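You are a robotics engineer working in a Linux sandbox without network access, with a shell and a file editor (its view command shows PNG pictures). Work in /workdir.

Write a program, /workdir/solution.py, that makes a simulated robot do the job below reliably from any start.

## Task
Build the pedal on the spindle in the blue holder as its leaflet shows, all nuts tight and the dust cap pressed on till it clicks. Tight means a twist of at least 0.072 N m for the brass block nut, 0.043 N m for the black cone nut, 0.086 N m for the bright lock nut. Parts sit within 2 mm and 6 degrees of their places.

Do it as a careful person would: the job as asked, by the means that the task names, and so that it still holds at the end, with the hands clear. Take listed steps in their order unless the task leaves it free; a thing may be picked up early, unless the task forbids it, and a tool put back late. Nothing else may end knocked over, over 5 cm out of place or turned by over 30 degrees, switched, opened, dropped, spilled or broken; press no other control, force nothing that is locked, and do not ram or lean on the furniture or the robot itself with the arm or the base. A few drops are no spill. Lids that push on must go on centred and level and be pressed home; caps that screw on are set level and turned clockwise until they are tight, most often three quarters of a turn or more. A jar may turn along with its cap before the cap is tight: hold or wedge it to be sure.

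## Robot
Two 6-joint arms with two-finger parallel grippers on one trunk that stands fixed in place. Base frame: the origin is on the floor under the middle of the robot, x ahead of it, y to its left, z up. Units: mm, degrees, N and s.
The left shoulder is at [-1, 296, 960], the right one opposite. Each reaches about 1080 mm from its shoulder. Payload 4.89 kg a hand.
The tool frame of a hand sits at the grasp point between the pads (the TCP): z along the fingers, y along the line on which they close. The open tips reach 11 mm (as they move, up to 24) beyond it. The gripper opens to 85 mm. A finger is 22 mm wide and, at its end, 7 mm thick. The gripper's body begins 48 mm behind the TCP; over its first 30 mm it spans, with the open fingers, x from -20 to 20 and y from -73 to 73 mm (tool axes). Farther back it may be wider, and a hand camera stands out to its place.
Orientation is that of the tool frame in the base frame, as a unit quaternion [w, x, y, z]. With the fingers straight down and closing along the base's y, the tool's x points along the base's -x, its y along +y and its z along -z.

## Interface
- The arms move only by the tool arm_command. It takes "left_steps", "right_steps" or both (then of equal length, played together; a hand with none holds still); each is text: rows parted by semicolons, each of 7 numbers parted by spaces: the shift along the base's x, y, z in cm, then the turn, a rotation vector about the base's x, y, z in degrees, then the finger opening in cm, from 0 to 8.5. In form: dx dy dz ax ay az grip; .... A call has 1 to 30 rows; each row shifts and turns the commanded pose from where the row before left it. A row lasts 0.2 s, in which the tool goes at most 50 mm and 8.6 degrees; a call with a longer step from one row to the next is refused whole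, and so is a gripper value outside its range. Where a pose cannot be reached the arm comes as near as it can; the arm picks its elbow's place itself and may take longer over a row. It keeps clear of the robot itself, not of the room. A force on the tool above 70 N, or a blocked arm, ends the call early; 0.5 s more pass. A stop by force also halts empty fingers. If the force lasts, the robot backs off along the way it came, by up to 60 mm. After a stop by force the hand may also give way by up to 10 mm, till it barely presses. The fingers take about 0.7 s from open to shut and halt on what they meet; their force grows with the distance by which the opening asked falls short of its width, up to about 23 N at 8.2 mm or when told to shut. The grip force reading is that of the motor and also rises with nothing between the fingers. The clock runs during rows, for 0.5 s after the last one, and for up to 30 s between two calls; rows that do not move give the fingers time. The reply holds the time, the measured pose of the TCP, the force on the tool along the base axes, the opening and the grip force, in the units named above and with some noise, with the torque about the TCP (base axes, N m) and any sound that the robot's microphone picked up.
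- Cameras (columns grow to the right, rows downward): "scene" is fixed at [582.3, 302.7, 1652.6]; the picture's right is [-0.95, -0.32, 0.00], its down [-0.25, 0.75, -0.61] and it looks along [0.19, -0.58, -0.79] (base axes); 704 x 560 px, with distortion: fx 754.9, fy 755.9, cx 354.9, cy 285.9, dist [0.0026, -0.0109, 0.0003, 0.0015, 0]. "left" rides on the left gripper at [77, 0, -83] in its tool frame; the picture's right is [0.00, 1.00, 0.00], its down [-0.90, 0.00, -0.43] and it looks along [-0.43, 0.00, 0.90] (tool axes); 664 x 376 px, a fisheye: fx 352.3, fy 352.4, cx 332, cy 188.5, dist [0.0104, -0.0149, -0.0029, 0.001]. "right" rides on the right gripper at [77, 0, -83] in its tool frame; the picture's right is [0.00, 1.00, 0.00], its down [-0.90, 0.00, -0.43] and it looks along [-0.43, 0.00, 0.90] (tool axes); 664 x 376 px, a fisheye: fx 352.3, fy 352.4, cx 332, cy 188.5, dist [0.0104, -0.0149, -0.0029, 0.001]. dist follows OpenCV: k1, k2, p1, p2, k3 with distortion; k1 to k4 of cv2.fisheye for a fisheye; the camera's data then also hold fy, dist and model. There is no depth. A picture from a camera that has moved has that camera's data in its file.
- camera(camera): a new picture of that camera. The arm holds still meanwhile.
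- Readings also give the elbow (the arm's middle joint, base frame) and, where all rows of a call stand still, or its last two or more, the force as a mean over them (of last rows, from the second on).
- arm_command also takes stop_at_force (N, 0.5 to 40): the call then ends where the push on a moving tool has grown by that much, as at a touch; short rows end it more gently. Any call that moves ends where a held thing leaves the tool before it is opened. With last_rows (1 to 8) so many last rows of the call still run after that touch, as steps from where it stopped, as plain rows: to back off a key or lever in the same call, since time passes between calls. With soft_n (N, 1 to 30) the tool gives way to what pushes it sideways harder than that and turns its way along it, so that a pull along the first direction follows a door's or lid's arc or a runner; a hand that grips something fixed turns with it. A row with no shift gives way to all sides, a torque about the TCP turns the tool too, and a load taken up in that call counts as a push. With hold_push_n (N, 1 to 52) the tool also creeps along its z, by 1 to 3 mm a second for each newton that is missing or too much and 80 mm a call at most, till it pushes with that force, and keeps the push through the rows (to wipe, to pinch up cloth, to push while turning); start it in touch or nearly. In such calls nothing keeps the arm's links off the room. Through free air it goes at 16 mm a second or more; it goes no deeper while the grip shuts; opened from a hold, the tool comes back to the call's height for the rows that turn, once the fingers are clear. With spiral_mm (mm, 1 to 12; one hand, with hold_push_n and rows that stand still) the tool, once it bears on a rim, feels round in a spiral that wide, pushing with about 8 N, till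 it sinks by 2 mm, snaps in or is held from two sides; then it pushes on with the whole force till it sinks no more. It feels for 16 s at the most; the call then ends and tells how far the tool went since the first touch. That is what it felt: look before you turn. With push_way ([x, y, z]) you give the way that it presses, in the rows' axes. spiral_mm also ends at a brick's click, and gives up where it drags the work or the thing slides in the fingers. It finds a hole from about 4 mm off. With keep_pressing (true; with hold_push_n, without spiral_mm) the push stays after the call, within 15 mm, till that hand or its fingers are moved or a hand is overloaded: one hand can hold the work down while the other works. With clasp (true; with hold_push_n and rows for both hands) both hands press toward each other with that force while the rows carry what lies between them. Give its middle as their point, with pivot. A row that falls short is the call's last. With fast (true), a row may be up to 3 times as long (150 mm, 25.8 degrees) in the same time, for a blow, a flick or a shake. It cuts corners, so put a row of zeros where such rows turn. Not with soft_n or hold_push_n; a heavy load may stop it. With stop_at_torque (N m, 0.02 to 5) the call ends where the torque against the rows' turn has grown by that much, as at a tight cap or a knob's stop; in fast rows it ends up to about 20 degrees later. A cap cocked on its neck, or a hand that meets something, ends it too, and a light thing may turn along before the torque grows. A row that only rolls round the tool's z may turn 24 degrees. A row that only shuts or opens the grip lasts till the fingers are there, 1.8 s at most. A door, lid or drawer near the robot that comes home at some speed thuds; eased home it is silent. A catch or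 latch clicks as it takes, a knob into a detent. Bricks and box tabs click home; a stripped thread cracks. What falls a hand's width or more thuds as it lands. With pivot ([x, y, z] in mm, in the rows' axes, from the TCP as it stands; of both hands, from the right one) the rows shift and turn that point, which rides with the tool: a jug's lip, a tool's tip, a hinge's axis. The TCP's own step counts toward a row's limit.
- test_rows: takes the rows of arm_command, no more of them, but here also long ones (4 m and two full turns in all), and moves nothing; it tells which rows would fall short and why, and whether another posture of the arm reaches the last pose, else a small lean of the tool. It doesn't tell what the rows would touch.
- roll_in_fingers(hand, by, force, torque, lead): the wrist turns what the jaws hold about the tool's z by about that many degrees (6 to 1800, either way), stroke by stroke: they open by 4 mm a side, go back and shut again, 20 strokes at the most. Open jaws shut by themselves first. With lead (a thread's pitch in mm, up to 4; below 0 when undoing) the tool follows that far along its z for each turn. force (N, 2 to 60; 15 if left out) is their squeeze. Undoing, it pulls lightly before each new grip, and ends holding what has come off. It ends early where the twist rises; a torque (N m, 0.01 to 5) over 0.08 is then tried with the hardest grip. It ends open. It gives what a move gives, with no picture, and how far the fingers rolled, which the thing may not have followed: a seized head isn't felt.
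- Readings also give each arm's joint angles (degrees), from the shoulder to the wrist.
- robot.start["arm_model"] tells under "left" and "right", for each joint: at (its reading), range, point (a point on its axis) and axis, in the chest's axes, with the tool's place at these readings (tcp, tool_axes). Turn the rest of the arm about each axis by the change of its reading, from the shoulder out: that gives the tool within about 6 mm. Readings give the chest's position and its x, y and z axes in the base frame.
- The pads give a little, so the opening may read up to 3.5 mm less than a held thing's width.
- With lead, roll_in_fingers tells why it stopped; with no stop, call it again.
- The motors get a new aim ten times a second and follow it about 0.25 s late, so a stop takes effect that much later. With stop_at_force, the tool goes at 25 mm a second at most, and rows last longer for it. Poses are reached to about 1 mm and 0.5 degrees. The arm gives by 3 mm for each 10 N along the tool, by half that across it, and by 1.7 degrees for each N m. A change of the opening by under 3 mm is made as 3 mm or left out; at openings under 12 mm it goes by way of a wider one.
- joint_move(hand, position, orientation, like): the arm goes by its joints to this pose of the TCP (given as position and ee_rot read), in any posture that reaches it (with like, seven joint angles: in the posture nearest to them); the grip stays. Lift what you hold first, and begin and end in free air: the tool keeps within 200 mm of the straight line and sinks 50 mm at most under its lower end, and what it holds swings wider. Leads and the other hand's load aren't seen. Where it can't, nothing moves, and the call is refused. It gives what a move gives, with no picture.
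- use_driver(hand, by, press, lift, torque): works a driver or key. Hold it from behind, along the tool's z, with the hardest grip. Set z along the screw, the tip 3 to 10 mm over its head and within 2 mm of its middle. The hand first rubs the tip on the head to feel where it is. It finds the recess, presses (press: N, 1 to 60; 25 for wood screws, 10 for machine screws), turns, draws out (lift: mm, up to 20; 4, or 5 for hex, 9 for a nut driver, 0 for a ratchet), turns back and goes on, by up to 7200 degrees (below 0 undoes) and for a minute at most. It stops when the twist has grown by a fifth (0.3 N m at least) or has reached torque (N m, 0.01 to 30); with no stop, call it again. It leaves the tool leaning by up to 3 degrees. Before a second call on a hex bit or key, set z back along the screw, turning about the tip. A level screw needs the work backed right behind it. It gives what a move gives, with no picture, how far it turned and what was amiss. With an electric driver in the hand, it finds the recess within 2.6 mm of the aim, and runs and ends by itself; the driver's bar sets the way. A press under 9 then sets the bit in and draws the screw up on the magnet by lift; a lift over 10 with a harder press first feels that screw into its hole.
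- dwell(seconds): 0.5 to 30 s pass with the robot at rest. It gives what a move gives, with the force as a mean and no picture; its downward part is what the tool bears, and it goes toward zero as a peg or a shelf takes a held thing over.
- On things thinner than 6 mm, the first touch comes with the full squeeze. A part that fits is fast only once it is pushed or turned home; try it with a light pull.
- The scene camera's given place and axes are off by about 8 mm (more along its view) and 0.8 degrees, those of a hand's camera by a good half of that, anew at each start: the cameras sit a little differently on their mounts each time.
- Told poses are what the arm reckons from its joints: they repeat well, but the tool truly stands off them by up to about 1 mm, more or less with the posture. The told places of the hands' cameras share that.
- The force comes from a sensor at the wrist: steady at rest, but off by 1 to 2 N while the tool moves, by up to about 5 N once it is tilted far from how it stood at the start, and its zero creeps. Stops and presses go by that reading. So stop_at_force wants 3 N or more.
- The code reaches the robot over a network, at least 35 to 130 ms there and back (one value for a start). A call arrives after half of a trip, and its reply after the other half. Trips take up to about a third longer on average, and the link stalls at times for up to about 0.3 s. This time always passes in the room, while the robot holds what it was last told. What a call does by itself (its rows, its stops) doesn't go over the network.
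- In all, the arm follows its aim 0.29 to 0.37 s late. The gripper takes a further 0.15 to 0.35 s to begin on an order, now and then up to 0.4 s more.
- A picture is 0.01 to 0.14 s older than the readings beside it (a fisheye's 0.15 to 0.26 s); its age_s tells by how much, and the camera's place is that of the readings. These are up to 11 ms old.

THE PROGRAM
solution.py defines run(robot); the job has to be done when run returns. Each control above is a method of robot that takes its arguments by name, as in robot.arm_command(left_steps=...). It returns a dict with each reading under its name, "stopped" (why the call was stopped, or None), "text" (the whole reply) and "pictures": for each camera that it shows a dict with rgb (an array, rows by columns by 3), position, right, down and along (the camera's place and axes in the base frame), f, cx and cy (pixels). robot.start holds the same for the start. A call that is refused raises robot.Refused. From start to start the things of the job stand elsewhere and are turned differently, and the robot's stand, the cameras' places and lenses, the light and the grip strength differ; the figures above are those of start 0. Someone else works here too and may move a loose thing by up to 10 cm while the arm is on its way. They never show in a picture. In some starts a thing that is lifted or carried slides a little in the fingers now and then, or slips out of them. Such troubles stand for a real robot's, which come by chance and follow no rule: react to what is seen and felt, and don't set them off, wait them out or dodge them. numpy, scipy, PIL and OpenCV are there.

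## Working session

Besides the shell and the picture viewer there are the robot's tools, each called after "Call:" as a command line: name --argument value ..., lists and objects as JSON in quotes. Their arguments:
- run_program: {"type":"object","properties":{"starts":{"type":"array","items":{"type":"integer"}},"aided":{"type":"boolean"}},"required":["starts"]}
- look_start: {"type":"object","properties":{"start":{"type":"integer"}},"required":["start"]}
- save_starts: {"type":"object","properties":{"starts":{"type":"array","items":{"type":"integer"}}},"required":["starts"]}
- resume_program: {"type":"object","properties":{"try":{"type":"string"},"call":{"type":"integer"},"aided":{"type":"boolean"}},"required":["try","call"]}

Start 0 reads:
clock: 0.0
left_position: [469.1, 69.1, 1176.1]
left_ee_rot: [0.001, 0.0, 1.0, -0.001]
left_wrist_force: [0.0, 0.0, 0.0]
left_moment: [0.0, 0.0, 0.0]
left_gripper_width: 85.2
left_grasp_force: 0.1
left_joint angles: [26.2, 4.2, 0.0, 80.8, 85.1, 90.0, 26.2]
left_elbow: [85.0, 399.9, 1383.9]
right_position: [388.5, -403.9, 1110.3]
right_ee_rot: [0.0, 0.0, 1.0, 0.0]
right_wrist_force: [0.0, 0.0, 0.0]
right_moment: [0.0, 0.0, 0.0]
right_gripper_width: 85.2
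right_grasp_force: 0.1
right_joint angles: [-21.3, -26.8, 0.0, 114.9, 88.1, 90.0, -21.3]
right_elbow: [-116.1, -344.0, 1338.9]
chest position: [-0.1, -0.2, 960.0]
chest axes: [[1.0, 0.0004, 0.0], [-0.0004, 1.0, 0.0], [0.0, 0.0, 1.0]]
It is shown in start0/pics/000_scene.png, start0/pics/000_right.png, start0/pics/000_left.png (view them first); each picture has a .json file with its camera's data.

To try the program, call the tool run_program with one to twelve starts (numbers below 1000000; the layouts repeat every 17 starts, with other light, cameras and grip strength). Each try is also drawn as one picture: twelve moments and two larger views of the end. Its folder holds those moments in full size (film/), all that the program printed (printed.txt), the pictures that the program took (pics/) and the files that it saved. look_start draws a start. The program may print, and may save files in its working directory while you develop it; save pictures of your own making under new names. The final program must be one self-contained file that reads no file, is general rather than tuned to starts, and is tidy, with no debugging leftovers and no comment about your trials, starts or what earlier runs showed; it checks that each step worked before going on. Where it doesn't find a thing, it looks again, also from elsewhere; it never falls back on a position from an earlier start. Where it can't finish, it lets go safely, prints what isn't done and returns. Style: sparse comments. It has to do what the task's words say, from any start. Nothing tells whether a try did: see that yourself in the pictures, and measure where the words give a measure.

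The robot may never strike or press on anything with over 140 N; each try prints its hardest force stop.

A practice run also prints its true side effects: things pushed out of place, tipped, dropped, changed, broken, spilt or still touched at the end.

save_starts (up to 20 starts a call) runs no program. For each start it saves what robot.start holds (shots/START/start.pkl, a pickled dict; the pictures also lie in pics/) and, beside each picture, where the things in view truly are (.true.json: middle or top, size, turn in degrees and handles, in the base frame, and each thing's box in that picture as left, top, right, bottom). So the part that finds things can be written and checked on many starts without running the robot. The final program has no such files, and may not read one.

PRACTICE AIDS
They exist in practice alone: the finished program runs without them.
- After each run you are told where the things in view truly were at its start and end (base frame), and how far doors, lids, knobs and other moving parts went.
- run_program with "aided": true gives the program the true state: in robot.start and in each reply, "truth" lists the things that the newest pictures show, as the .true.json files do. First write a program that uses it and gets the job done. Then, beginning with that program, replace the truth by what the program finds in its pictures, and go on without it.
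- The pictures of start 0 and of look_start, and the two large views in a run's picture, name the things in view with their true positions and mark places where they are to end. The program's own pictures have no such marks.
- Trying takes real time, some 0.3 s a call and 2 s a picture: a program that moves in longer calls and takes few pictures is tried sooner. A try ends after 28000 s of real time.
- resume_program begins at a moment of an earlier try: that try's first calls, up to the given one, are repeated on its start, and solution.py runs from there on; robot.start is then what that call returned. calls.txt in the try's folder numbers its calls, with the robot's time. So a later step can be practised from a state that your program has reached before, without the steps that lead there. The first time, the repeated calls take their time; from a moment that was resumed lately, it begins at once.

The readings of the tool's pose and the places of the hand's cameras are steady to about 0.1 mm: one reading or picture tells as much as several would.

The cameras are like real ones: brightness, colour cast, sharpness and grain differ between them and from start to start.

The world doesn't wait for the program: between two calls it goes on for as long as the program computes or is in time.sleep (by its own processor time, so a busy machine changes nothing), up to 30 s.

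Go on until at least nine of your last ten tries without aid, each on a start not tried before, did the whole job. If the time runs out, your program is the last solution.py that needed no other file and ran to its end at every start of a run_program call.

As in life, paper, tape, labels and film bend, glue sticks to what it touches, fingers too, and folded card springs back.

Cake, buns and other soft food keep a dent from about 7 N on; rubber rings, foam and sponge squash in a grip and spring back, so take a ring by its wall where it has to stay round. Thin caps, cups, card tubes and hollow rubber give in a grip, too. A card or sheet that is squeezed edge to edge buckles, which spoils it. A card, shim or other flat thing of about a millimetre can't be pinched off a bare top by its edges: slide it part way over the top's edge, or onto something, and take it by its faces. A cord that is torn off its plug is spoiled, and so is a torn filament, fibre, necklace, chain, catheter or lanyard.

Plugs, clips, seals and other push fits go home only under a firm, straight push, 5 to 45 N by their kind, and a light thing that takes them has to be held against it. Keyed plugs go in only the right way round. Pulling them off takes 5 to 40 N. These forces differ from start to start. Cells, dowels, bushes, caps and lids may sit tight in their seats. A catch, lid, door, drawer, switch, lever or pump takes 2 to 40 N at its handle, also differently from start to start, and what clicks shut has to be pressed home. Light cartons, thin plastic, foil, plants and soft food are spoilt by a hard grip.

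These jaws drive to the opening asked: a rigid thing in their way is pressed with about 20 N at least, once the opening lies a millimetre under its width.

```bash
cd /workdir; ls -laR . | head -50; cat start0/pics/*.json; nproc; free -g; python3 -V; pip list 2>/dev/null
```

```text
.:
total 16
drwxr-xr-x  4 agent agent 4096 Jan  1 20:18 .
drwxr-xr-x 22 root  root  4096 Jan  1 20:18 ..
drwxr-xr-x  2 agent agent 4096 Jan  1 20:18 pics
drwxr-xr-x  3 agent agent 4096 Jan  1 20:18 start0

./pics:
total 8
drwxr-xr-x 2 agent agent 4096 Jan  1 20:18 .
drwxr-xr-x 4 agent agent 4096 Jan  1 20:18 ..

./start0:
total 12
drwxr-xr-x 3 agent agent 4096 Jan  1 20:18 .
drwxr-xr-x 4 agent agent 4096 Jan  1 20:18 ..
drwxr-xr-x 2 agent agent 4096 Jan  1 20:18 pics

./start0/pics:
total 1140
drwxr-xr-x 2 agent agent   4096 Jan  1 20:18 .
drwxr-xr-x 3 agent agent   4096 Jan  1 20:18 ..
-rw-r--r-- 1 agent agent    270 Jan  1  1970 000_left.json
-rw-r--r-- 1 agent agent 294377 Jan  1  1970 000_left.png
-rw-r--r-- 1 agent agent    270 Jan  1  1970 000_right.json
-rw-r--r-- 1 agent agent 331969 Jan  1  1970 000_right.png
-rw-r--r-- 1 agent agent    274 Jan  1  1970 000_scene.json
-rw-r--r-- 1 agent agent 514673 Jan  1  1970 000_scene.png
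{"position": [391.9, 69.4, 1258.8], "right": [-0.0001, 1.0, -0.0004], "down": [0.9024, 0.0002, 0.4309], "along": [0.4309, -0.0003, -0.9024], "f": 352.3, "cx": 332.0, "cy": 188.5, "fy": 352.4, "dist": [0.0104, -0.0149, -0.0029, 0.001], "model": "fisheye", "age_s": 0.184}{"position": [311.9, -402.9, 1193.2], "right": [-0.0006, 1.0, 0.0009], "down": [0.9031, 0.0002, 0.4294], "along": [0.4294, 0.0011, -0.9031], "f": 352.3, "cx": 332.0, "cy": 188.5, "fy": 352.4, "dist": [0.0104, -0.0149, -0.0029, 0.001], "model": "fisheye", "age_s": 0.175}{"position": [582.3, 302.7, 1652.6], "right": [-0.9474, -0.3201, 0.0], "down": [-0.2539, 0.7514, -0.6091], "along": [0.1949, -0.577, -0.7931], "f": 754.9, "cx": 354.9, "cy": 285.9, "fy": 755.9, "dist": [0.0026, -0.0109, 0.0003, 0.0015, 0], "model": "radial", "age_s": 0.035}2
               total        used        free      shared  buff/cache   available
Mem:               3           0           3           0           0           3
Swap:              0           0           0
Python 3.13.15
```

View /workdir/start0/pics/000_scene.png

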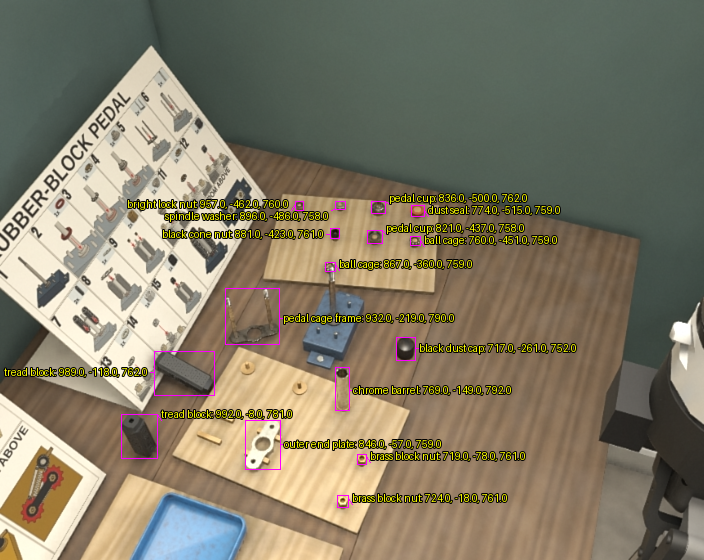

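View /workdir/start0/pics/000_right.png

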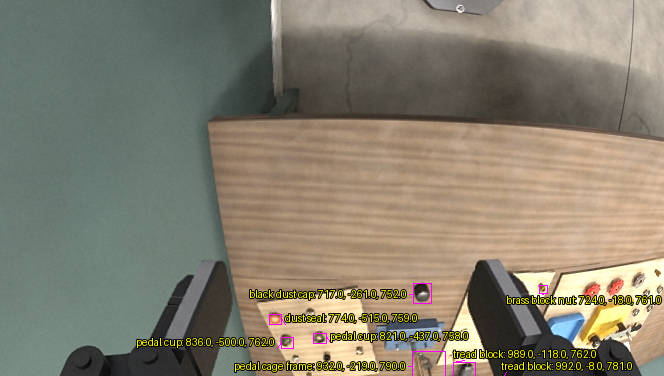

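View /workdir/start0/pics/000_left.png

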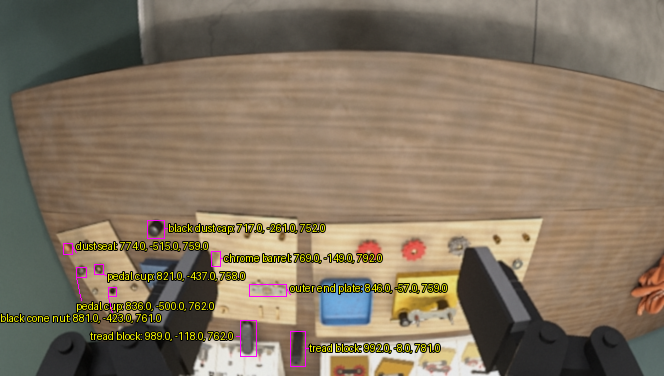

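Call:
save_starts --starts '[0,1,2,3,4,5,6,7,8,9,10,11,12,13,14,15,16]'

```text
shots/0: start.pkl, pics/000_scene.true.json, pics/000_right.true.json, pics/000_left.true.json
shots/1: start.pkl, pics/000_scene.true.json, pics/000_right.true.json, pics/000_left.true.json
shots/2: start.pkl, pics/000_scene.true.json, pics/000_right.true.json, pics/000_left.true.json
shots/3: start.pkl, pics/000_scene.true.json, pics/000_right.true.json, pics/000_left.true.json
shots/4: start.pkl, pics/000_scene.true.json, pics/000_right.true.json, pics/000_left.true.json
shots/5: start.pkl, pics/000_scene.true.json, pics/000_right.true.json, pics/000_left.true.json
shots/6: start.pkl, pics/000_scene.true.json, pics/000_right.true.json, pics/000_left.true.json
shots/7: start.pkl, pics/000_scene.true.json, pics/000_right.true.json, pics/000_left.true.json
shots/8: start.pkl, pics/000_scene.true.json, pics/000_right.true.json, pics/000_left.true.json
shots/9: start.pkl, pics/000_scene.true.json, pics/000_right.true.json, pics/000_left.true.json
shots/10: start.pkl, pics/000_scene.true.json, pics/000_right.true.json, pics/000_left.true.json
shots/11: start.pkl, pics/000_scene.true.json, pics/000_right.true.json, pics/000_left.true.json
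shots/12: start.pkl, pics/000_scene.true.json, pics/000_right.true.json, pics/000_left.true.json
shots/13: start.pkl, pics/000_scene.true.json, pics/000_right.true.json, pics/000_left.true.json
shots/14: start.pkl, pics/000_scene.true.json, pics/000_right.true.json, pics/000_left.true.json
shots/15: start.pkl, pics/000_scene.true.json, pics/000_right.true.json, pics/000_left.true.json
shots/16: start.pkl, pics/000_scene.true.json, pics/000_right.true.json, pics/000_left.true.json
```

```bash
cd /workdir; ls -R shots | head -30; cat shots/0/pics/*scene*.true.json; python3 -c "
import numpy, scipy, cv2, PIL; print(numpy.__version__, scipy.__version__, cv2.__version__, PIL.__version__)"; python3 -c "import matplotlib; print(matplotlib.__version__)"
```

```text
shots:
0
1
10
11
12
13
14
15
16
2
3
4
5
6
7
8
9

shots/0:
pics
start.pkl

shots/0/pics:
000_left.json
000_left.png
000_left.true.json
000_right.json
000_right.png
000_right.true.json
{"time_s": 0.0, "things": [{"name": "dust seal", "centre": [774.0, -515.0, 759.0], "size": [22.0, 21.0, 4.0], "yaw": -77.0, "tilt": 0, "foot_top_z": [757.0, 761.0], "box": [411, 205, 424, 216]}, {"name": "ball cage", "centre": [760.0, -451.0, 759.0], "size": [17.0, 17.0, 4.0], "yaw": -77.0, "tilt": 0, "foot_top_z": [757.0, 761.0], "box": [410, 236, 420, 245]}, {"name": "ball cage", "centre": [867.0, -360.0, 759.0], "size": [17.0, 17.0, 4.0], "yaw": -77.0, "tilt": 0, "foot_top_z": [757.0, 761.0], "box": [325, 262, 335, 271]}, {"name": "pedal cup", "centre": [836.0, -500.0, 762.0], "size": [22.0, 21.0, 11.0], "yaw": -77.0, "tilt": 0, "foot_top_z": [757.0, 768.0], "box": [371, 201, 385, 213]}, {"name": "pedal cup", "centre": [821.0, -437.0, 758.0], "size": [22.0, 21.0, 11.0], "yaw": -77.0, "tilt": 180, "foot_top_z": [753.0, 764.0], "box":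 [367, 230, 382, 243]}, {"name": "pedal cage frame", "centre": [932.0, -219.0, 790.0], "size": [72.0, 28.0, 100.0], "yaw": -145.0, "tilt": 0, "foot_top_z": [740.0, 840.0], "box": [225, 288, 279, 344]}, {"name": "chrome barrel", "centre": [769.0, -149.0, 792.0], "size": [16.0, 16.0, 80.0], "yaw": -94.0, "tilt": 0, "foot_top_z": [752.0, 832.0], "box": [335, 367, 349, 410]}, {"name": "tread block", "centre": [992.0, -8.0, 781.0], "size": [22.0, 25.0, 82.0], "yaw": -93.0, "tilt": 0, "foot_top_z": [740.0, 822.0], "box": [121, 414, 157, 458]}, {"name": "tread block", "centre": [989.0, -118.0, 762.0], "size": [22.0, 25.0, 82.0], "yaw": -5.0, "tilt": 74, "foot_top_z": [740.0, 784.0], "box": [154, 351, 214, 395]}, {"name": "outer end plate", "centre": [846.0, -57.0, 759.0], "size": [72.0, 28.0, 3.0], "yaw": -94.0, "tilt": 0, "foot_top_z": [758.0, 761.0], "box": [245, 420, 280, 469]}, {"name": "spindle washer", "centre": [896.0, -486.0, 758.0], "size": [16.0, 15.0, 2.0], "yaw": -77.0, "tilt": 0, "foot_top_z": [757.0, 759.0], "box": [335, 201, 345, 209]}, {"name": "brass block nut", "centre": [724.0, -18.0, 761.0], "size": [13.0, 11.0, 8.0], "yaw": -94.0, "tilt": 0, "foot_top_z": [757.0, 765.0], "box": [337, 495, 348, 507]}, {"name": "brass block nut", "centre": [719.0, -78.0, 761.0], "size": [13.0, 11.0, 8.0], "yaw": -94.0, "tilt": 0, "foot_top_z": [757.0, 765.0], "box": [357, 454, 366, 464]}, {"name": "black cone nut", "centre": [881.0, -423.0, 761.0], "size": [15.0, 13.0, 9.0], "yaw": -77.0, "tilt": 0, "foot_top_z": [757.0, 766.0], "box": [330, 228, 339, 238]}, {"name": "bright lock nut", "centre": [957.0, -462.0, 760.0], "size": [14.0, 12.0, 6.0], "yaw": -77.0, "tilt": 0, "foot_top_z": [757.0, 763.0], "box": [295, 201, 303, 210]}, {"name": "black dust cap", "centre": [717.0, -261.0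, 752.0], "size": [26.0, 26.0, 25.0], "yaw": -77.0, "tilt": 0, "foot_top_z": [740.0, 765.0], "box": [396, 337, 415, 360]}]}2.3.5 1.16.1 4.12.0 12.3.0Traceback (most recent call last):
  File "<string>", line 1, in <module>
    import matplotlib; print(matplotlib.__version__)
    ^^^^^^^^^^^^^^^^^
ModuleNotFoundError: No module named 'matplotlib'
```

```bash
cd /workdir; python3 -c "
import pickle, json, numpy as np
s=pickle.load(open('shots/0/start.pkl','rb'))
for k,v in s.items():
    if k=='pictures':
        for c,p in v.items():
            print(c,{a:(b if a!='rgb' else b.shape) for a,b in p.items()})
    else: print(k,v)
"
python3 -c "
import cv2, numpy as np
for g in range(3):
    ims=[cv2.imread(f'/workdir/shots/{i}/pics/000_scene.png') for i in range(g*6,min(17,g*6+6))]
    while len(ims)<6: ims.append(np.zeros_like(ims[0]))
    cv2.imwrite(f'/workdir/pics/scenes{g}.png',np.vstack([np.hstack(ims[:3]),np.hstack(ims[3:])]))
"
```

```text
stopped None
text clock: 0.0
left_position: [469.1, 69.1, 1176.1]
left_ee_rot: [0.001, 0.0, 1.0, -0.001]
left_wrist_force: [0.0, 0.0, 0.0]
left_moment: [0.0, 0.0, 0.0]
left_gripper_width: 85.2
left_grasp_force: 0.1
left_joint angles: [26.2, 4.2, 0.0, 80.8, 85.1, 90.0, 26.2]
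left_elbow: [85.0, 399.9, 1383.9]
right_position: [388.5, -403.9, 1110.3]
right_ee_rot: [0.0, 0.0, 1.0, 0.0]
right_wrist_force: [0.0, 0.0, 0.0]
right_moment: [0.0, 0.0, 0.0]
right_gripper_width: 85.2
right_grasp_force: 0.1
right_joint angles: [-21.3, -26.8, 0.0, 114.9, 88.1, 90.0, -21.3]
right_elbow: [-116.1, -344.0, 1338.9]
chest position: [-0.1, -0.2, 960.0]
chest axes: [[1.0, 0.0004, 0.0], [-0.0004, 1.0, 0.0], [0.0, 0.0, 1.0]]
clock 0.0
left_position [469.1, 69.1, 1176.1]
left_ee_rot [0.001, 0.0, 1.0, -0.001]
left_wrist_force [0.0, 0.0, 0.0]
left_moment [0.0, 0.0, 0.0]
left_gripper_width 85.2
left_grasp_force 0.1
left_joint angles [26.2, 4.2, 0.0, 80.8, 85.1, 90.0, 26.2]
left_elbow [85.0, 399.9, 1383.9]
right_position [388.5, -403.9, 1110.3]
right_ee_rot [0.0, 0.0, 1.0, 0.0]
right_wrist_force [0.0, 0.0, 0.0]
right_moment [0.0, 0.0, 0.0]
right_gripper_width 85.2
right_grasp_force 0.1
right_joint angles [-21.3, -26.8, 0.0, 114.9, 88.1, 90.0, -21.3]
right_elbow [-116.1, -344.0, 1338.9]
chest position [-0.1, -0.2, 960.0]
chest axes [[1.0, 0.0004, 0.0], [-0.0004, 1.0, 0.0], [0.0, 0.0, 1.0]]
scene {'position': array([ 582.3,  302.7, 1652.6]), 'right': array([-0.9474, -0.3201,  0.    ]), 'down': array([-0.2539,  0.7514, -0.6091]), 'along': array([ 0.1949, -0.577 , -0.7931]), 'f': 754.9, 'cx': 354.9, 'cy': 285.9, 'fy': 755.9, 'dist': array([ 0.0026, -0.0109,  0.0003,  0.0015,  0.    ]), 'model': 'radial', 'age_s': 0.035, 'rgb': (560, 704, 3)}
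right {'position': array([ 311.9, -402.9, 1193.2]), 'right': array([-6.e-04,  1.e+00,  9.e-04]), 'down': array([9.031e-01, 2.000e-04, 4.294e-01]), 'along': array([ 0.4294,  0.0011, -0.9031]), 'f': 352.3, 'cx': 332.0, 'cy': 188.5, 'fy': 352.4, 'dist': array([ 0.0104, -0.0149, -0.0029,  0.001 ]), 'model': 'fisheye', 'age_s': 0.175, 'rgb': (376, 664, 3)}
left {'position': array([ 391.9,   69.4, 1258.8]), 'right': array([-1.e-04,  1.e+00, -4.e-04]), 'down': array([9.024e-01, 2.000e-04, 4.309e-01]), 'along': array([ 4.309e-01, -3.000e-04, -9.024e-01]), 'f': 352.3, 'cx': 332.0, 'cy': 188.5, 'fy': 352.4, 'dist': array([ 0.0104, -0.0149, -0.0029,  0.001 ]), 'model': 'fisheye', 'age_s': 0.184, 'rgb': (376, 664, 3)}
arm_model {'left': {'at': [26.23, 4.22, 0.0, 80.81, 85.12, 89.98, 26.23], 'range': [[-170.0, 170.0], [-95.0, 112.0], [0.0, 0.0], [2.0, 164.0], [-66.0, 273.0], [-170.0, 170.0], [-175.0, 175.0]], 'point': [[60.0, 420.0, 0.0], [-1.0, 296.2, 0.0], [-1.0, 296.2, 0.0], [85.0, 399.9, 423.8], [435.3, 227.3, 457.8], [379.1, 113.4, 457.8], [469.0, 69.0, 358.0]], 'axis': [[0.0, 0.0, -1.0], [0.442, 0.897, 0.0], [0.0, 0.0, 0.0], [0.442, 0.897, 0.0], [-0.442, -0.897, 0.0], [0.897, -0.442, 0.0016], [-0.0013, 0.0011, 1.0]], 'slides': [False, False, False, False, False, False, False], 'tcp': [469.1, 68.9, 216.0], 'tool_axes': [[-1.0, 0.0, -0.0013], [0.0, 1.0, -0.0011], [0.0013, -0.0011, -1.0]]}, 'right': {'at': [-21.27, -26.8, 0.0, 114.91, 88.09, 89.98, -21.29], 'range': [[-170.0, 170.0], [-95.0, 112.0], [0.0, 0.0], [2.0, 164.0], [-66.0, 273.0], [-170.0, 170.0], [-175.0, 175.0]], 'point': [[60.0, -420.0, 0.0], [110.1, -291.4, 0.0], [110.1, -291.4, 0.0], [-116.0, -344.0, 379.4], [249.1, -486.1, 392.3], [295.2, -367.7, 392.3], [388.3, -404.0, 292.2]], 'axis': [[0.0, 0.0, 1.0], [0.3627, 0.9319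, 0.0], [0.0, 0.0, 0.0], [0.3627, 0.9319, 0.0], [-0.3627, -0.9319, 0.0], [-0.9319, 0.3627, 0.0004], [-0.0003, 0.0004, -1.0]], 'slides': [False, False, False, False, False, False, False], 'tcp': [388.3, -403.9, 150.2], 'tool_axes': [[-1.0, -0.0003, 0.0003], [-0.0003, 1.0, 0.0004], [-0.0003, 0.0004, -1.0]]}}
```

View /workdir/pics/scenes0.png

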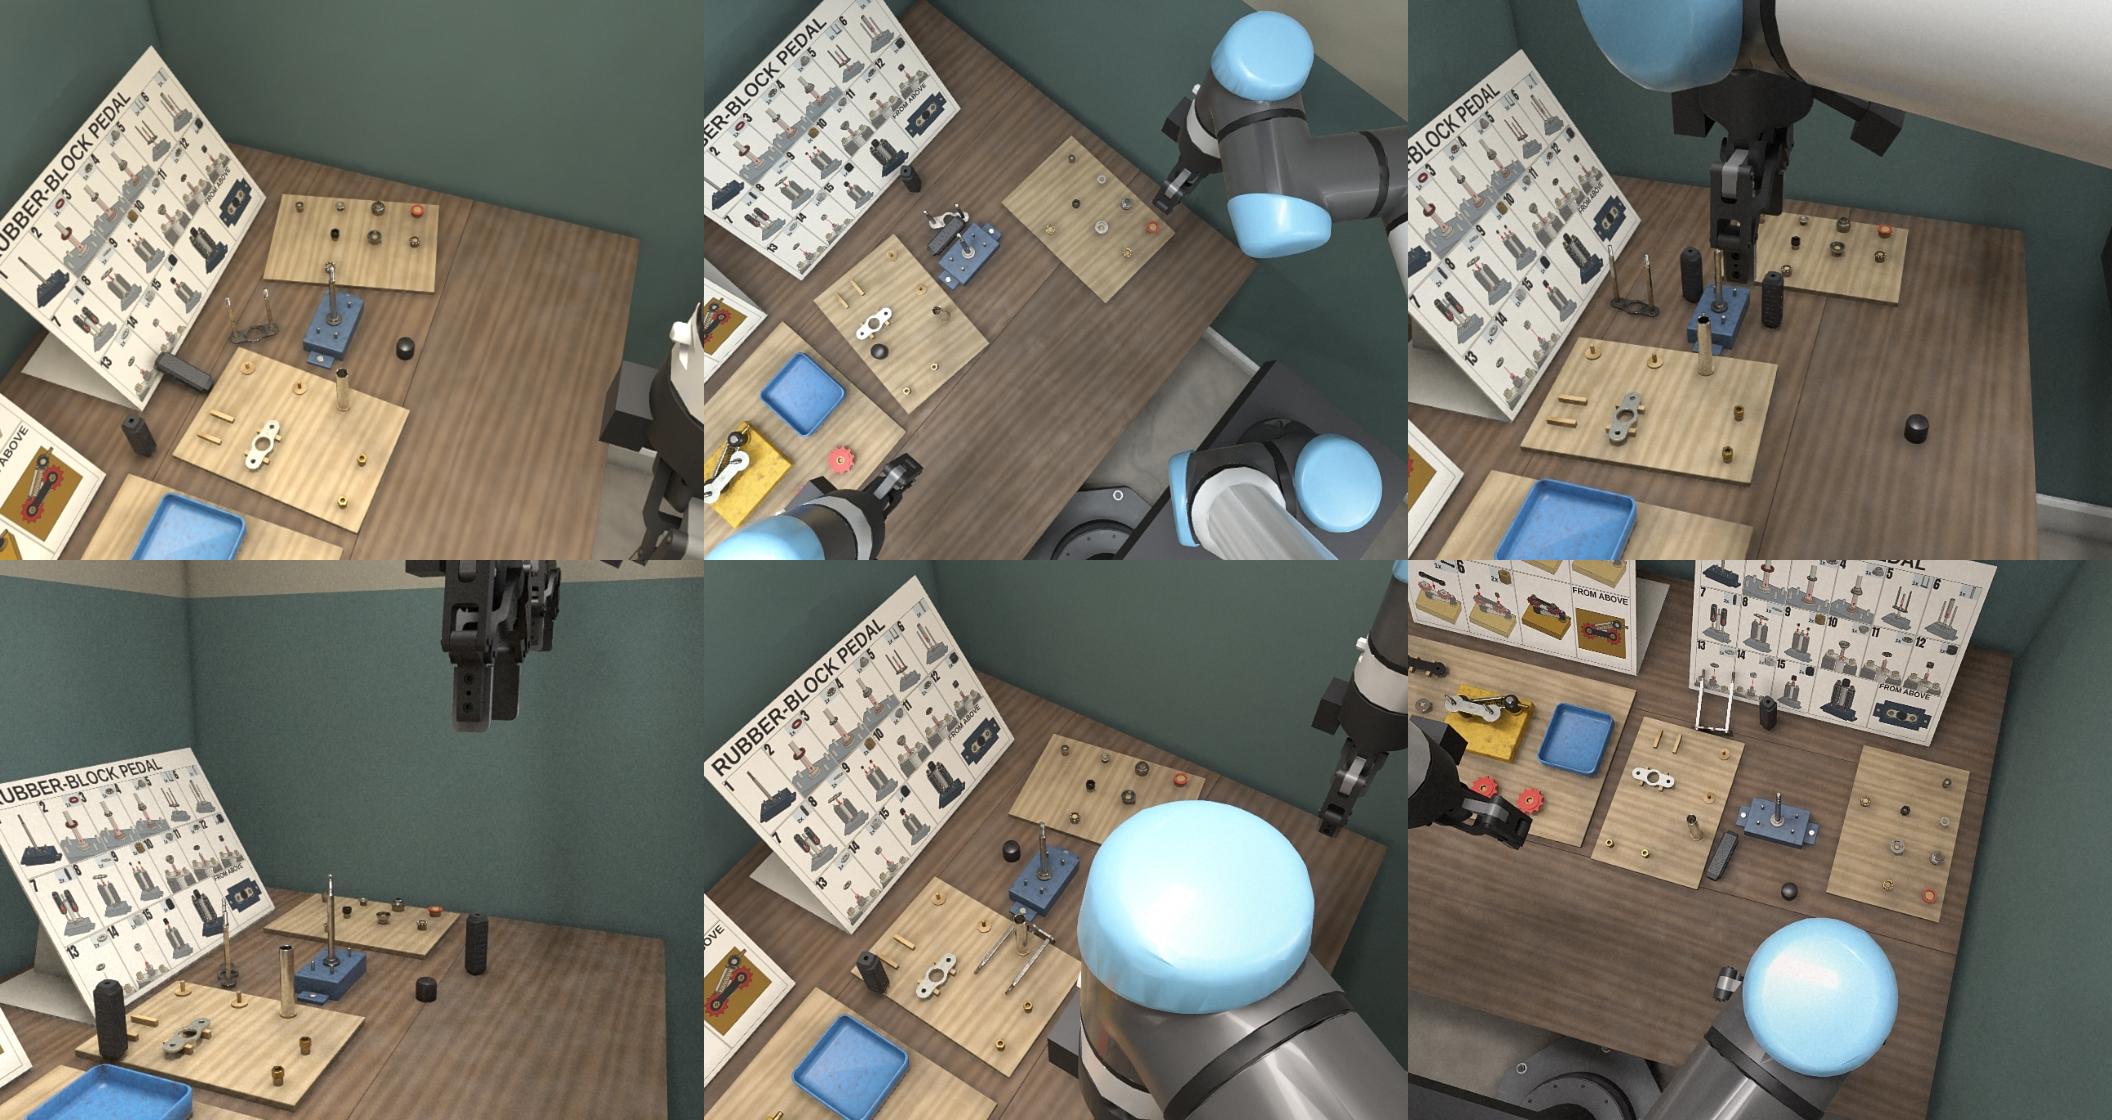

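View /workdir/pics/scenes1.png

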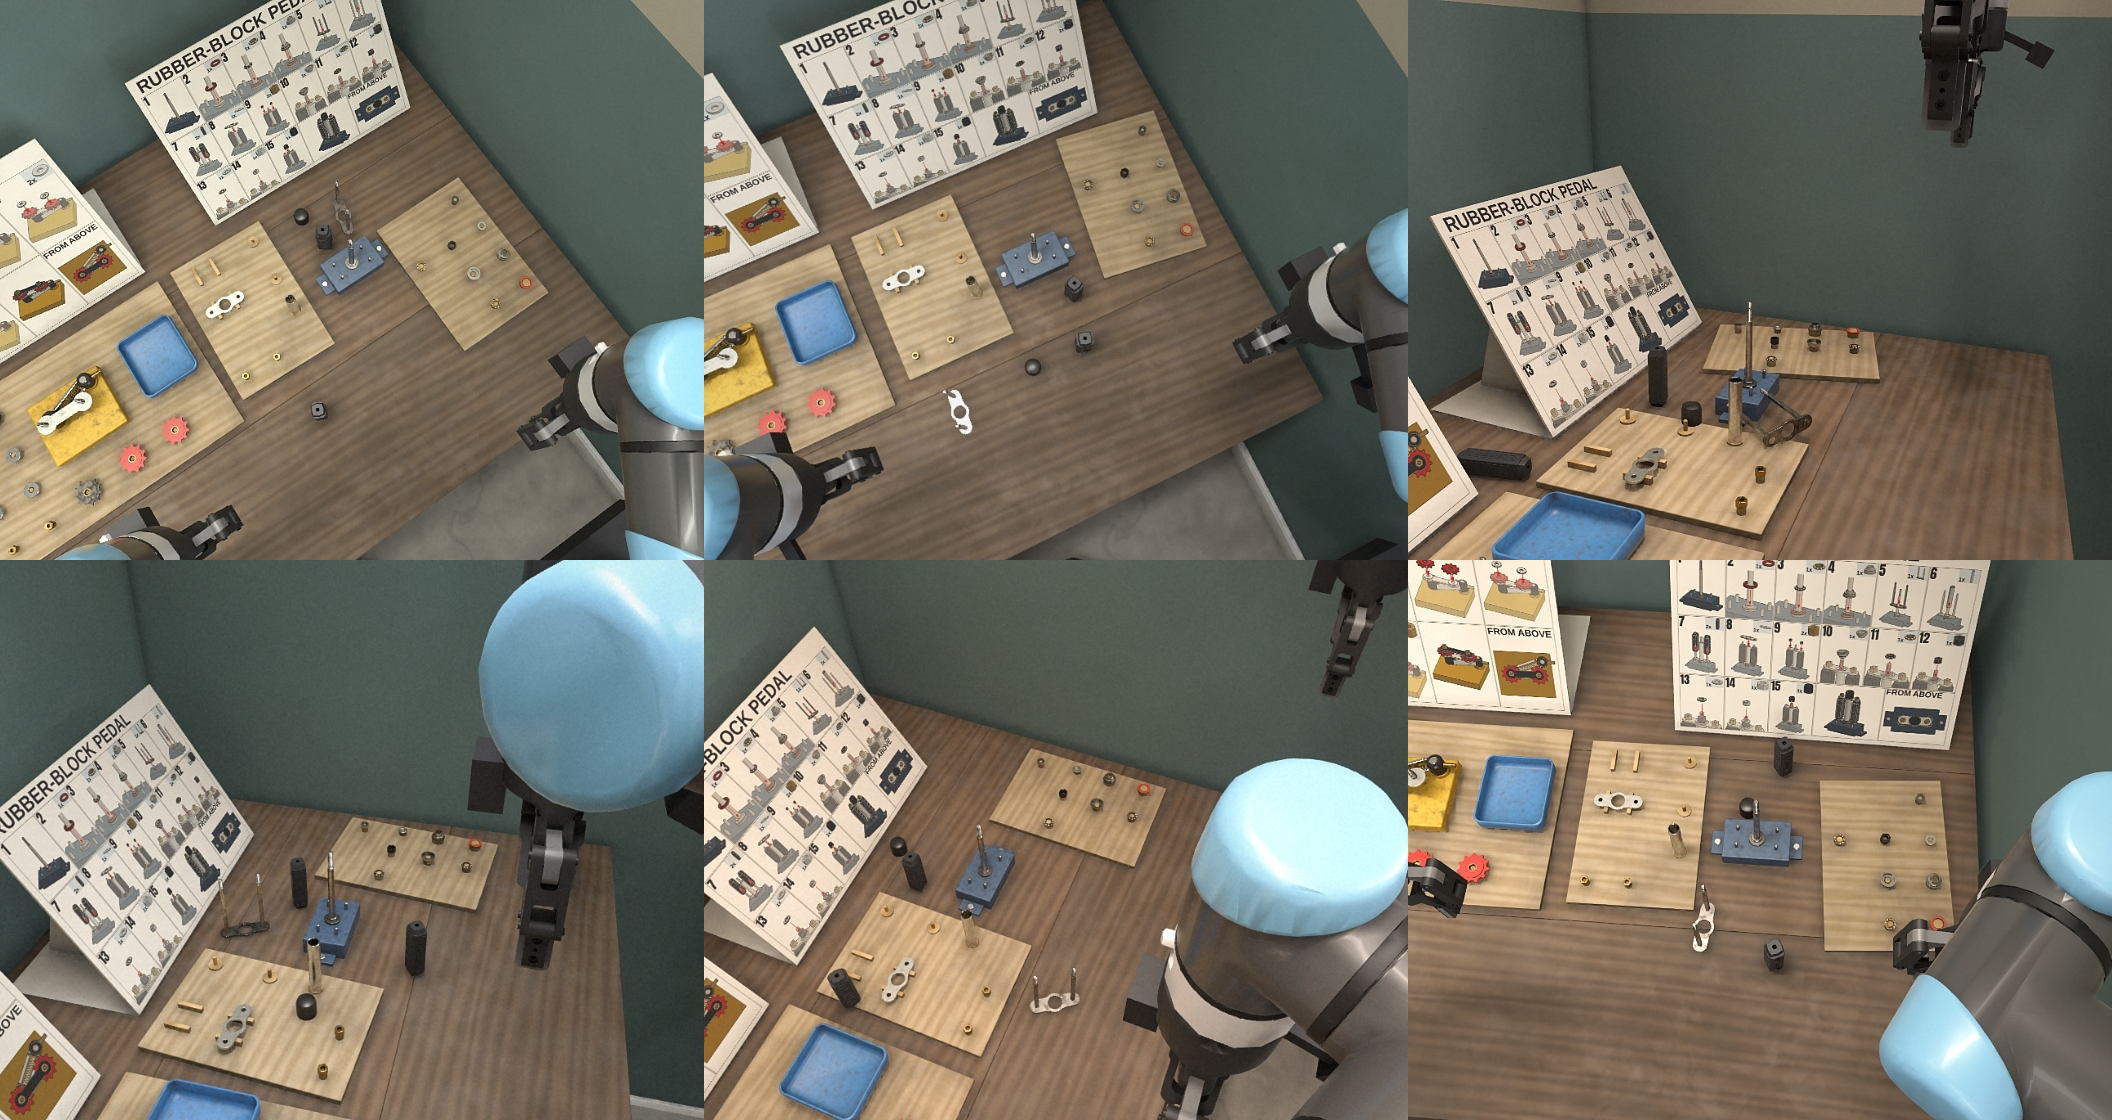

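View /workdir/pics/scenes2.png

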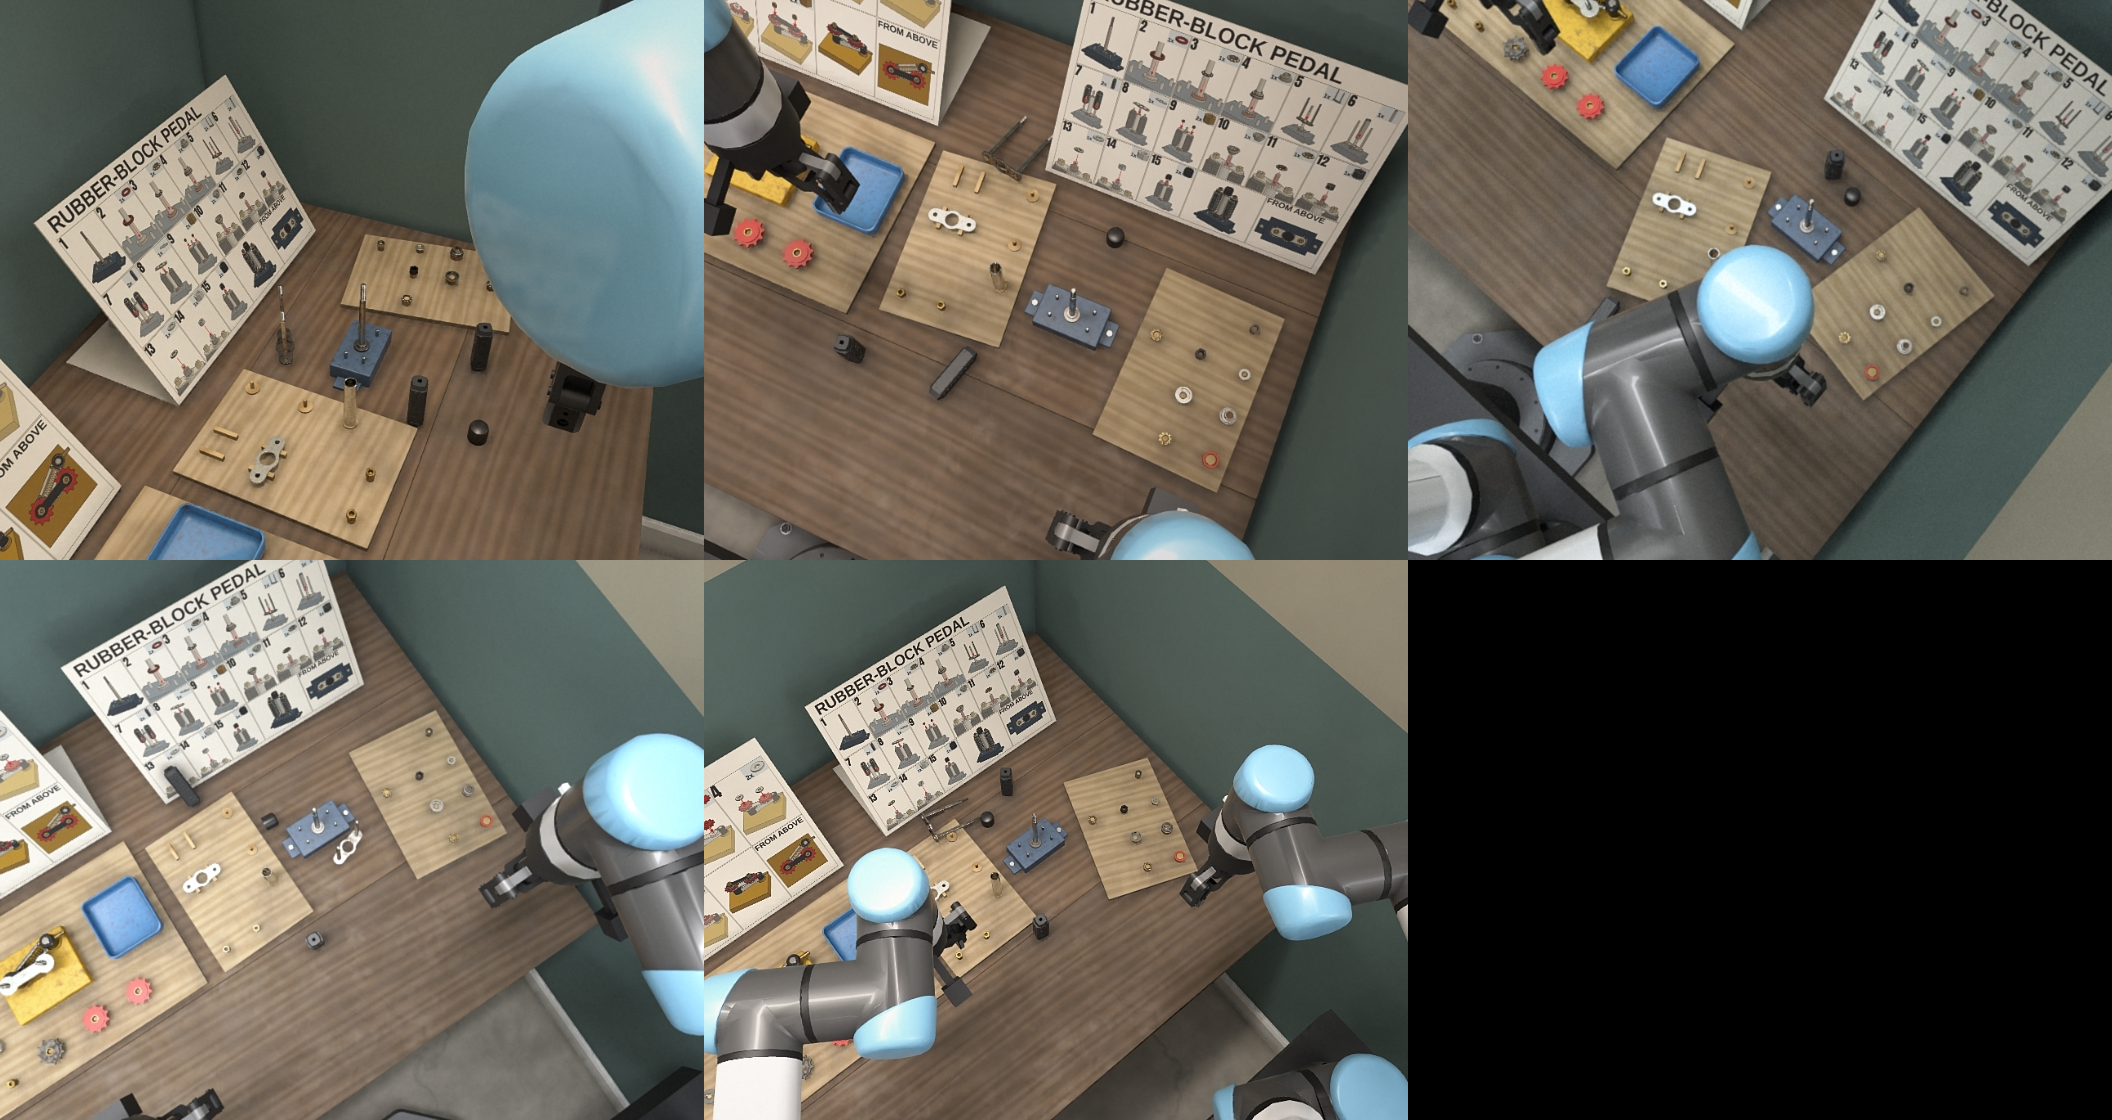

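```bash
cd /workdir; python3 -c "
import json,pickle
for i in range(17):
    T={}
    for c in ['scene','left','right']:
        for t in json.load(open(f'shots/{i}/pics/000_{c}.true.json'))['things']:
            T[(t['name'],tuple(t['centre']))]=t
    s=pickle.load(open(f'shots/{i}/start.pkl','rb'))
    print('---',i,len(T),s['left_position'],s['right_position'],s['chest position'])
    for k,t in sorted(T.items()):
        if t['name'] in ('pedal cage frame','tread block','black dust cap','chrome barrel','dust seal'):
            print('  ',t['name'][:10],[int(v) for v in t['centre']],'yaw',t['yaw'],'tilt',t['tilt'],t['foot_top_z'],{a:b for a,b in t.items() if a not in ('name','centre','size','yaw','tilt','foot_top_z','box')} or '')
"
```

```text
--- 0 16 [469.1, 69.1, 1176.1] [388.5, -403.9, 1110.3] [-0.1, -0.2, 960.0]
   black dust [717, -261, 752] yaw -77.0 tilt 0 [740.0, 765.0] 
   chrome bar [769, -149, 792] yaw -94.0 tilt 0 [752.0, 832.0] 
   dust seal [774, -515, 759] yaw -77.0 tilt 0 [757.0, 761.0] 
   pedal cage [932, -219, 790] yaw -145.0 tilt 0 [740.0, 840.0] 
   tread bloc [989, -118, 762] yaw -5.0 tilt 74 [740.0, 784.0] 
   tread bloc [992, -8, 781] yaw -93.0 tilt 0 [740.0, 822.0] 
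--- 1 16 [471.2, -55.0, 1124.0] [449.3, -590.7, 1076.8] [-0.1, -0.1, 960.2]
   black dust [678, -140, 761] yaw 67.0 tilt 0 [749.0, 774.0] 
   chrome bar [635, -255, 792] yaw -98.0 tilt 0 [752.0, 832.0] 
   dust seal [460, -609, 759] yaw -95.0 tilt 0 [757.0, 761.0] 
   pedal cage [744, -386, 790] yaw -127.0 tilt 5 [739.0, 841.0] 
   tread bloc [729, -364, 754] yaw -37.0 tilt 87 [740.0, 768.0] 
   tread bloc [835, -397, 781] yaw -145.0 tilt 0 [740.0, 822.0] 
--- 2 16 [560.5, 6.4, 1090.1] [381.2, -410.8, 1074.4] [0.0, -0.1, 960.0]
   black dust [406, -135, 752] yaw -145.0 tilt 0 [740.0, 765.0] 
   chrome bar [664, -167, 792] yaw -87.0 tilt 0 [752.0, 832.0] 
   dust seal [485, -507, 759] yaw -89.0 tilt 0 [757.0, 761.0] 
   pedal cage [794, -263, 790] yaw 174.0 tilt 0 [740.0, 840.0] 
   tread bloc [607, -279, 781] yaw -92.0 tilt 0 [740.0, 822.0] 
   tread bloc [724, -303, 781] yaw -110.0 tilt 0 [740.0, 822.0] 
--- 3 16 [470.9, -57.3, 1114.3] [513.2, -536.2, 1165.4] [-0.1, -0.0, 959.9]
   black dust [599, -368, 752] yaw 92.0 tilt 0 [740.0, 765.0] 
   chrome bar [729, -250, 792] yaw -90.0 tilt 0 [752.0, 832.0] 
   dust seal [664, -631, 759] yaw -92.0 tilt 0 [757.0, 761.0] 
   pedal cage [858, -327, 790] yaw 125.0 tilt 0 [740.0, 840.0] 
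   tread bloc [559, -463, 781] yaw 144.0 tilt 0 [740.0, 822.0] 
   tread bloc [854, -103, 790] yaw 98.0 tilt 0 [749.0, 831.0] 
--- 4 16 [473.4, 32.3, 1165.9] [455.3, -392.8, 1066.5] [0.2, 0.1, 959.9]
   black dust [844, -332, 752] yaw -53.0 tilt 0 [740.0, 765.0] 
   chrome bar [741, -207, 792] yaw -92.0 tilt 0 [752.0, 832.0] 
   dust seal [691, -578, 759] yaw -81.0 tilt 0 [757.0, 761.0] 
   pedal cage [747, -191, 753] yaw -3.0 tilt 91 [738.0, 768.0] 
   tread bloc [593, -115, 781] yaw -94.0 tilt 0 [740.0, 822.0] 
   tread bloc [872, -63, 790] yaw 103.0 tilt 0 [749.0, 831.0] 
--- 5 16 [470.7, -58.4, 1160.0] [388.1, -404.3, 1142.5] [0.0, 0.1, 960.0]
   black dust [573, -362, 752] yaw -161.0 tilt 0 [740.0, 765.0] 
   chrome bar [623, -195, 792] yaw -91.0 tilt 0 [752.0, 832.0] 
   dust seal [621, -572, 759] yaw -90.0 tilt 0 [757.0, 761.0] 
   pedal cage [849, -161, 770] yaw -85.0 tilt 70 [734.0, 805.0] 
   tread bloc [600, -244, 751] yaw -9.0 tilt 90 [740.0, 762.0] 
   tread bloc [844, -254, 781] yaw 152.0 tilt 0 [740.0, 822.0] 
--- 6 16 [473.0, -37.2, 1108.2] [369.4, -468.1, 1125.6] [0.0, -0.2, 960.0]
   black dust [851, -391, 752] yaw 140.0 tilt 0 [740.0, 765.0] 
   chrome bar [715, -290, 792] yaw -92.0 tilt 0 [752.0, 832.0] 
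   dust seal [530, -642, 759] yaw -90.0 tilt 0 [757.0, 761.0] 
   pedal cage [812, -455, 790] yaw 166.0 tilt 0 [740.0, 840.0] 
   tread bloc [546, -231, 781] yaw -114.0 tilt 0 [740.0, 822.0] 
   tread bloc [786, -399, 781] yaw -37.0 tilt 0 [740.0, 822.0] 
--- 7 16 [556.8, 64.8, 1093.9] [498.2, -442.9, 1105.0] [-0.2, 0.0, 960.0]
   black dust [617, -188, 752] yaw -58.0 tilt 0 [740.0, 765.0] 
   chrome bar [765, -156, 792] yaw -90.0 tilt 0 [752.0, 832.0] 
   dust seal [715, -512, 759] yaw -97.0 tilt 0 [757.0, 761.0] 
   pedal cage [603, -56, 790] yaw 177.0 tilt 0 [740.0, 840.0] 
   tread bloc [615, -275, 781] yaw 164.0 tilt 0 [740.0, 822.0] 
   tread bloc [698, -297, 781] yaw 112.0 tilt 0 [740.0, 822.0] 
--- 8 16 [474.3, -14.4, 1169.3] [487.9, -506.6, 1099.7] [0.0, -0.0, 960.1]
   black dust [770, -274, 761] yaw -164.0 tilt 0 [749.0, 774.0] 
   chrome bar [701, -246, 792] yaw -90.0 tilt 0 [752.0, 832.0] 
   dust seal [634, -627, 759] yaw -77.0 tilt 0 [757.0, 761.0] 
   pedal cage [679, -301, 764] yaw -128.0 tilt 89 [743.0, 784.0] 
   tread bloc [837, -318, 781] yaw -170.0 tilt 0 [740.0, 822.0] 
   tread bloc [936, -104, 752] yaw -81.0 tilt 90 [740.0, 765.0] 
--- 9 16 [474.1, -16.0, 1118.8] [435.5, -496.2, 1109.6] [-0.0, -0.0, 960.0]
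   black dust [715, -204, 761] yaw 27.0 tilt 0 [749.0, 774.0] 
   chrome bar [716, -246, 792] yaw -94.0 tilt 0 [752.0, 832.0] 
   dust seal [547, -614, 759] yaw -96.0 tilt 0 [757.0, 761.0] 
   pedal cage [850, -341, 790] yaw -151.0 tilt 0 [740.0, 840.0] 
   tread bloc [597, -318, 781] yaw -145.0 tilt 0 [740.0, 822.0] 
   tread bloc [790, -417, 781] yaw 26.0 tilt 0 [740.0, 822.0] 
--- 10 16 [469.6, 65.5, 1157.2] [436.2, -423.0, 1172.8] [-0.2, -0.3, 959.9]
   black dust [984, -266, 752] yaw 65.0 tilt 0 [740.0, 765.0] 
   chrome bar [795, -152, 792] yaw -90.0 tilt 0 [752.0, 832.0] 
   dust seal [644, -526, 759] yaw -91.0 tilt 0 [757.0, 761.0] 
   pedal cage [646, -110, 790] yaw -146.0 tilt 0 [740.0, 840.0] 
   tread bloc [914, -6, 790] yaw -35.0 tilt 0 [749.0, 831.0] 
   tread bloc [921, -216, 781] yaw 175.0 tilt 0 [740.0, 822.0] 
--- 11 16 [558.7, -43.9, 1067.5] [516.7, -570.0, 1122.8] [-0.1, -0.0, 960.0]
   black dust [830, -348, 752] yaw -2.0 tilt 0 [740.0, 765.0] 
   chrome bar [754, -256, 792] yaw -90.0 tilt 0 [752.0, 832.0] 
   dust seal [670, -620, 759] yaw -86.0 tilt 0 [757.0, 761.0] 
   pedal cage [648, -300, 790] yaw 174.0 tilt 0 [740.0, 840.0] 
   tread bloc [605, -400, 781] yaw -63.0 tilt 0 [740.0, 822.0] 
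   tread bloc [901, -395, 781] yaw 124.0 tilt 0 [740.0, 822.0] 
--- 12 16 [471.1, -52.7, 1173.3] [436.4, -507.5, 1163.9] [-0.0, -0.0, 960.0]
   black dust [536, -293, 752] yaw 78.0 tilt 0 [740.0, 765.0] 
   chrome bar [696, -246, 792] yaw -91.0 tilt 0 [752.0, 832.0] 
   dust seal [592, -637, 759] yaw -82.0 tilt 0 [757.0, 761.0] 
   pedal cage [837, -344, 790] yaw -62.0 tilt 0 [740.0, 840.0] 
   tread bloc [564, -412, 781] yaw 18.0 tilt 0 [740.0, 822.0] 
   tread bloc [619, -289, 781] yaw -169.0 tilt 0 [740.0, 822.0] 
--- 13 16 [560.4, 6.8, 1095.9] [366.8, -424.2, 1116.5] [-0.1, -0.1, 960.1]
   black dust [760, -276, 752] yaw 125.0 tilt 0 [740.0, 765.0] 
   chrome bar [627, -153, 792] yaw -85.0 tilt 0 [752.0, 832.0] 
   dust seal [517, -509, 759] yaw -92.0 tilt 0 [757.0, 761.0] 
   pedal cage [837, -91, 753] yaw -102.0 tilt 102 [729.0, 777.0] 
   tread bloc [460, -10, 781] yaw -80.0 tilt 0 [740.0, 822.0] 
   tread bloc [488, -146, 752] yaw 75.0 tilt 90 [740.0, 765.0] 
--- 14 16 [560.5, -1.7, 1090.1] [451.0, -465.1, 1092.1] [-0.1, 0.1, 959.9]
   black dust [763, -386, 752] yaw 74.0 tilt 0 [740.0, 765.0] 
   chrome bar [540, -299, 792] yaw -69.0 tilt 0 [752.0, 832.0] 
   dust seal [566, -582, 759] yaw -102.0 tilt 0 [757.0, 761.0] 
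   pedal cage [550, -380, 751] yaw -109.0 tilt 94 [727.0, 774.0] 
   tread bloc [359, -217, 751] yaw -88.0 tilt 90 [740.0, 762.0] 
   tread bloc [774, -337, 781] yaw 45.0 tilt 0 [740.0, 822.0] 
--- 15 16 [553.6, 86.2, 1080.5] [571.9, -401.9, 1160.4] [0.1, -0.1, 960.1]
   black dust [884, -203, 753] yaw -4.0 tilt 90 [737.0, 769.0] 
   chrome bar [793, -151, 792] yaw -88.0 tilt 0 [752.0, 832.0] 
   dust seal [676, -518, 759] yaw -96.0 tilt 0 [757.0, 761.0] 
   pedal cage [772, -292, 790] yaw -69.0 tilt 0 [740.0, 840.0] 
   tread bloc [663, -157, 781] yaw 178.0 tilt 0 [740.0, 822.0] 
   tread bloc [1012, -107, 779] yaw -176.0 tilt 39 [740.0, 818.0] 
--- 16 16 [556.9, -62.3, 1097.0] [400.8, -440.0, 1101.4] [-0.2, 0.0, 960.0]
   black dust [828, -327, 752] yaw 80.0 tilt 0 [740.0, 765.0] 
   chrome bar [695, -252, 792] yaw -90.0 tilt 0 [752.0, 832.0] 
   dust seal [536, -561, 759] yaw -110.0 tilt 0 [757.0, 761.0] 
   pedal cage [873, -274, 751] yaw 172.0 tilt 98 [728.0, 775.0] 
   tread bloc [585, -267, 781] yaw -8.0 tilt 0 [740.0, 822.0] 
   tread bloc [855, -397, 781] yaw -131.0 tilt 0 [740.0, 822.0] 
```

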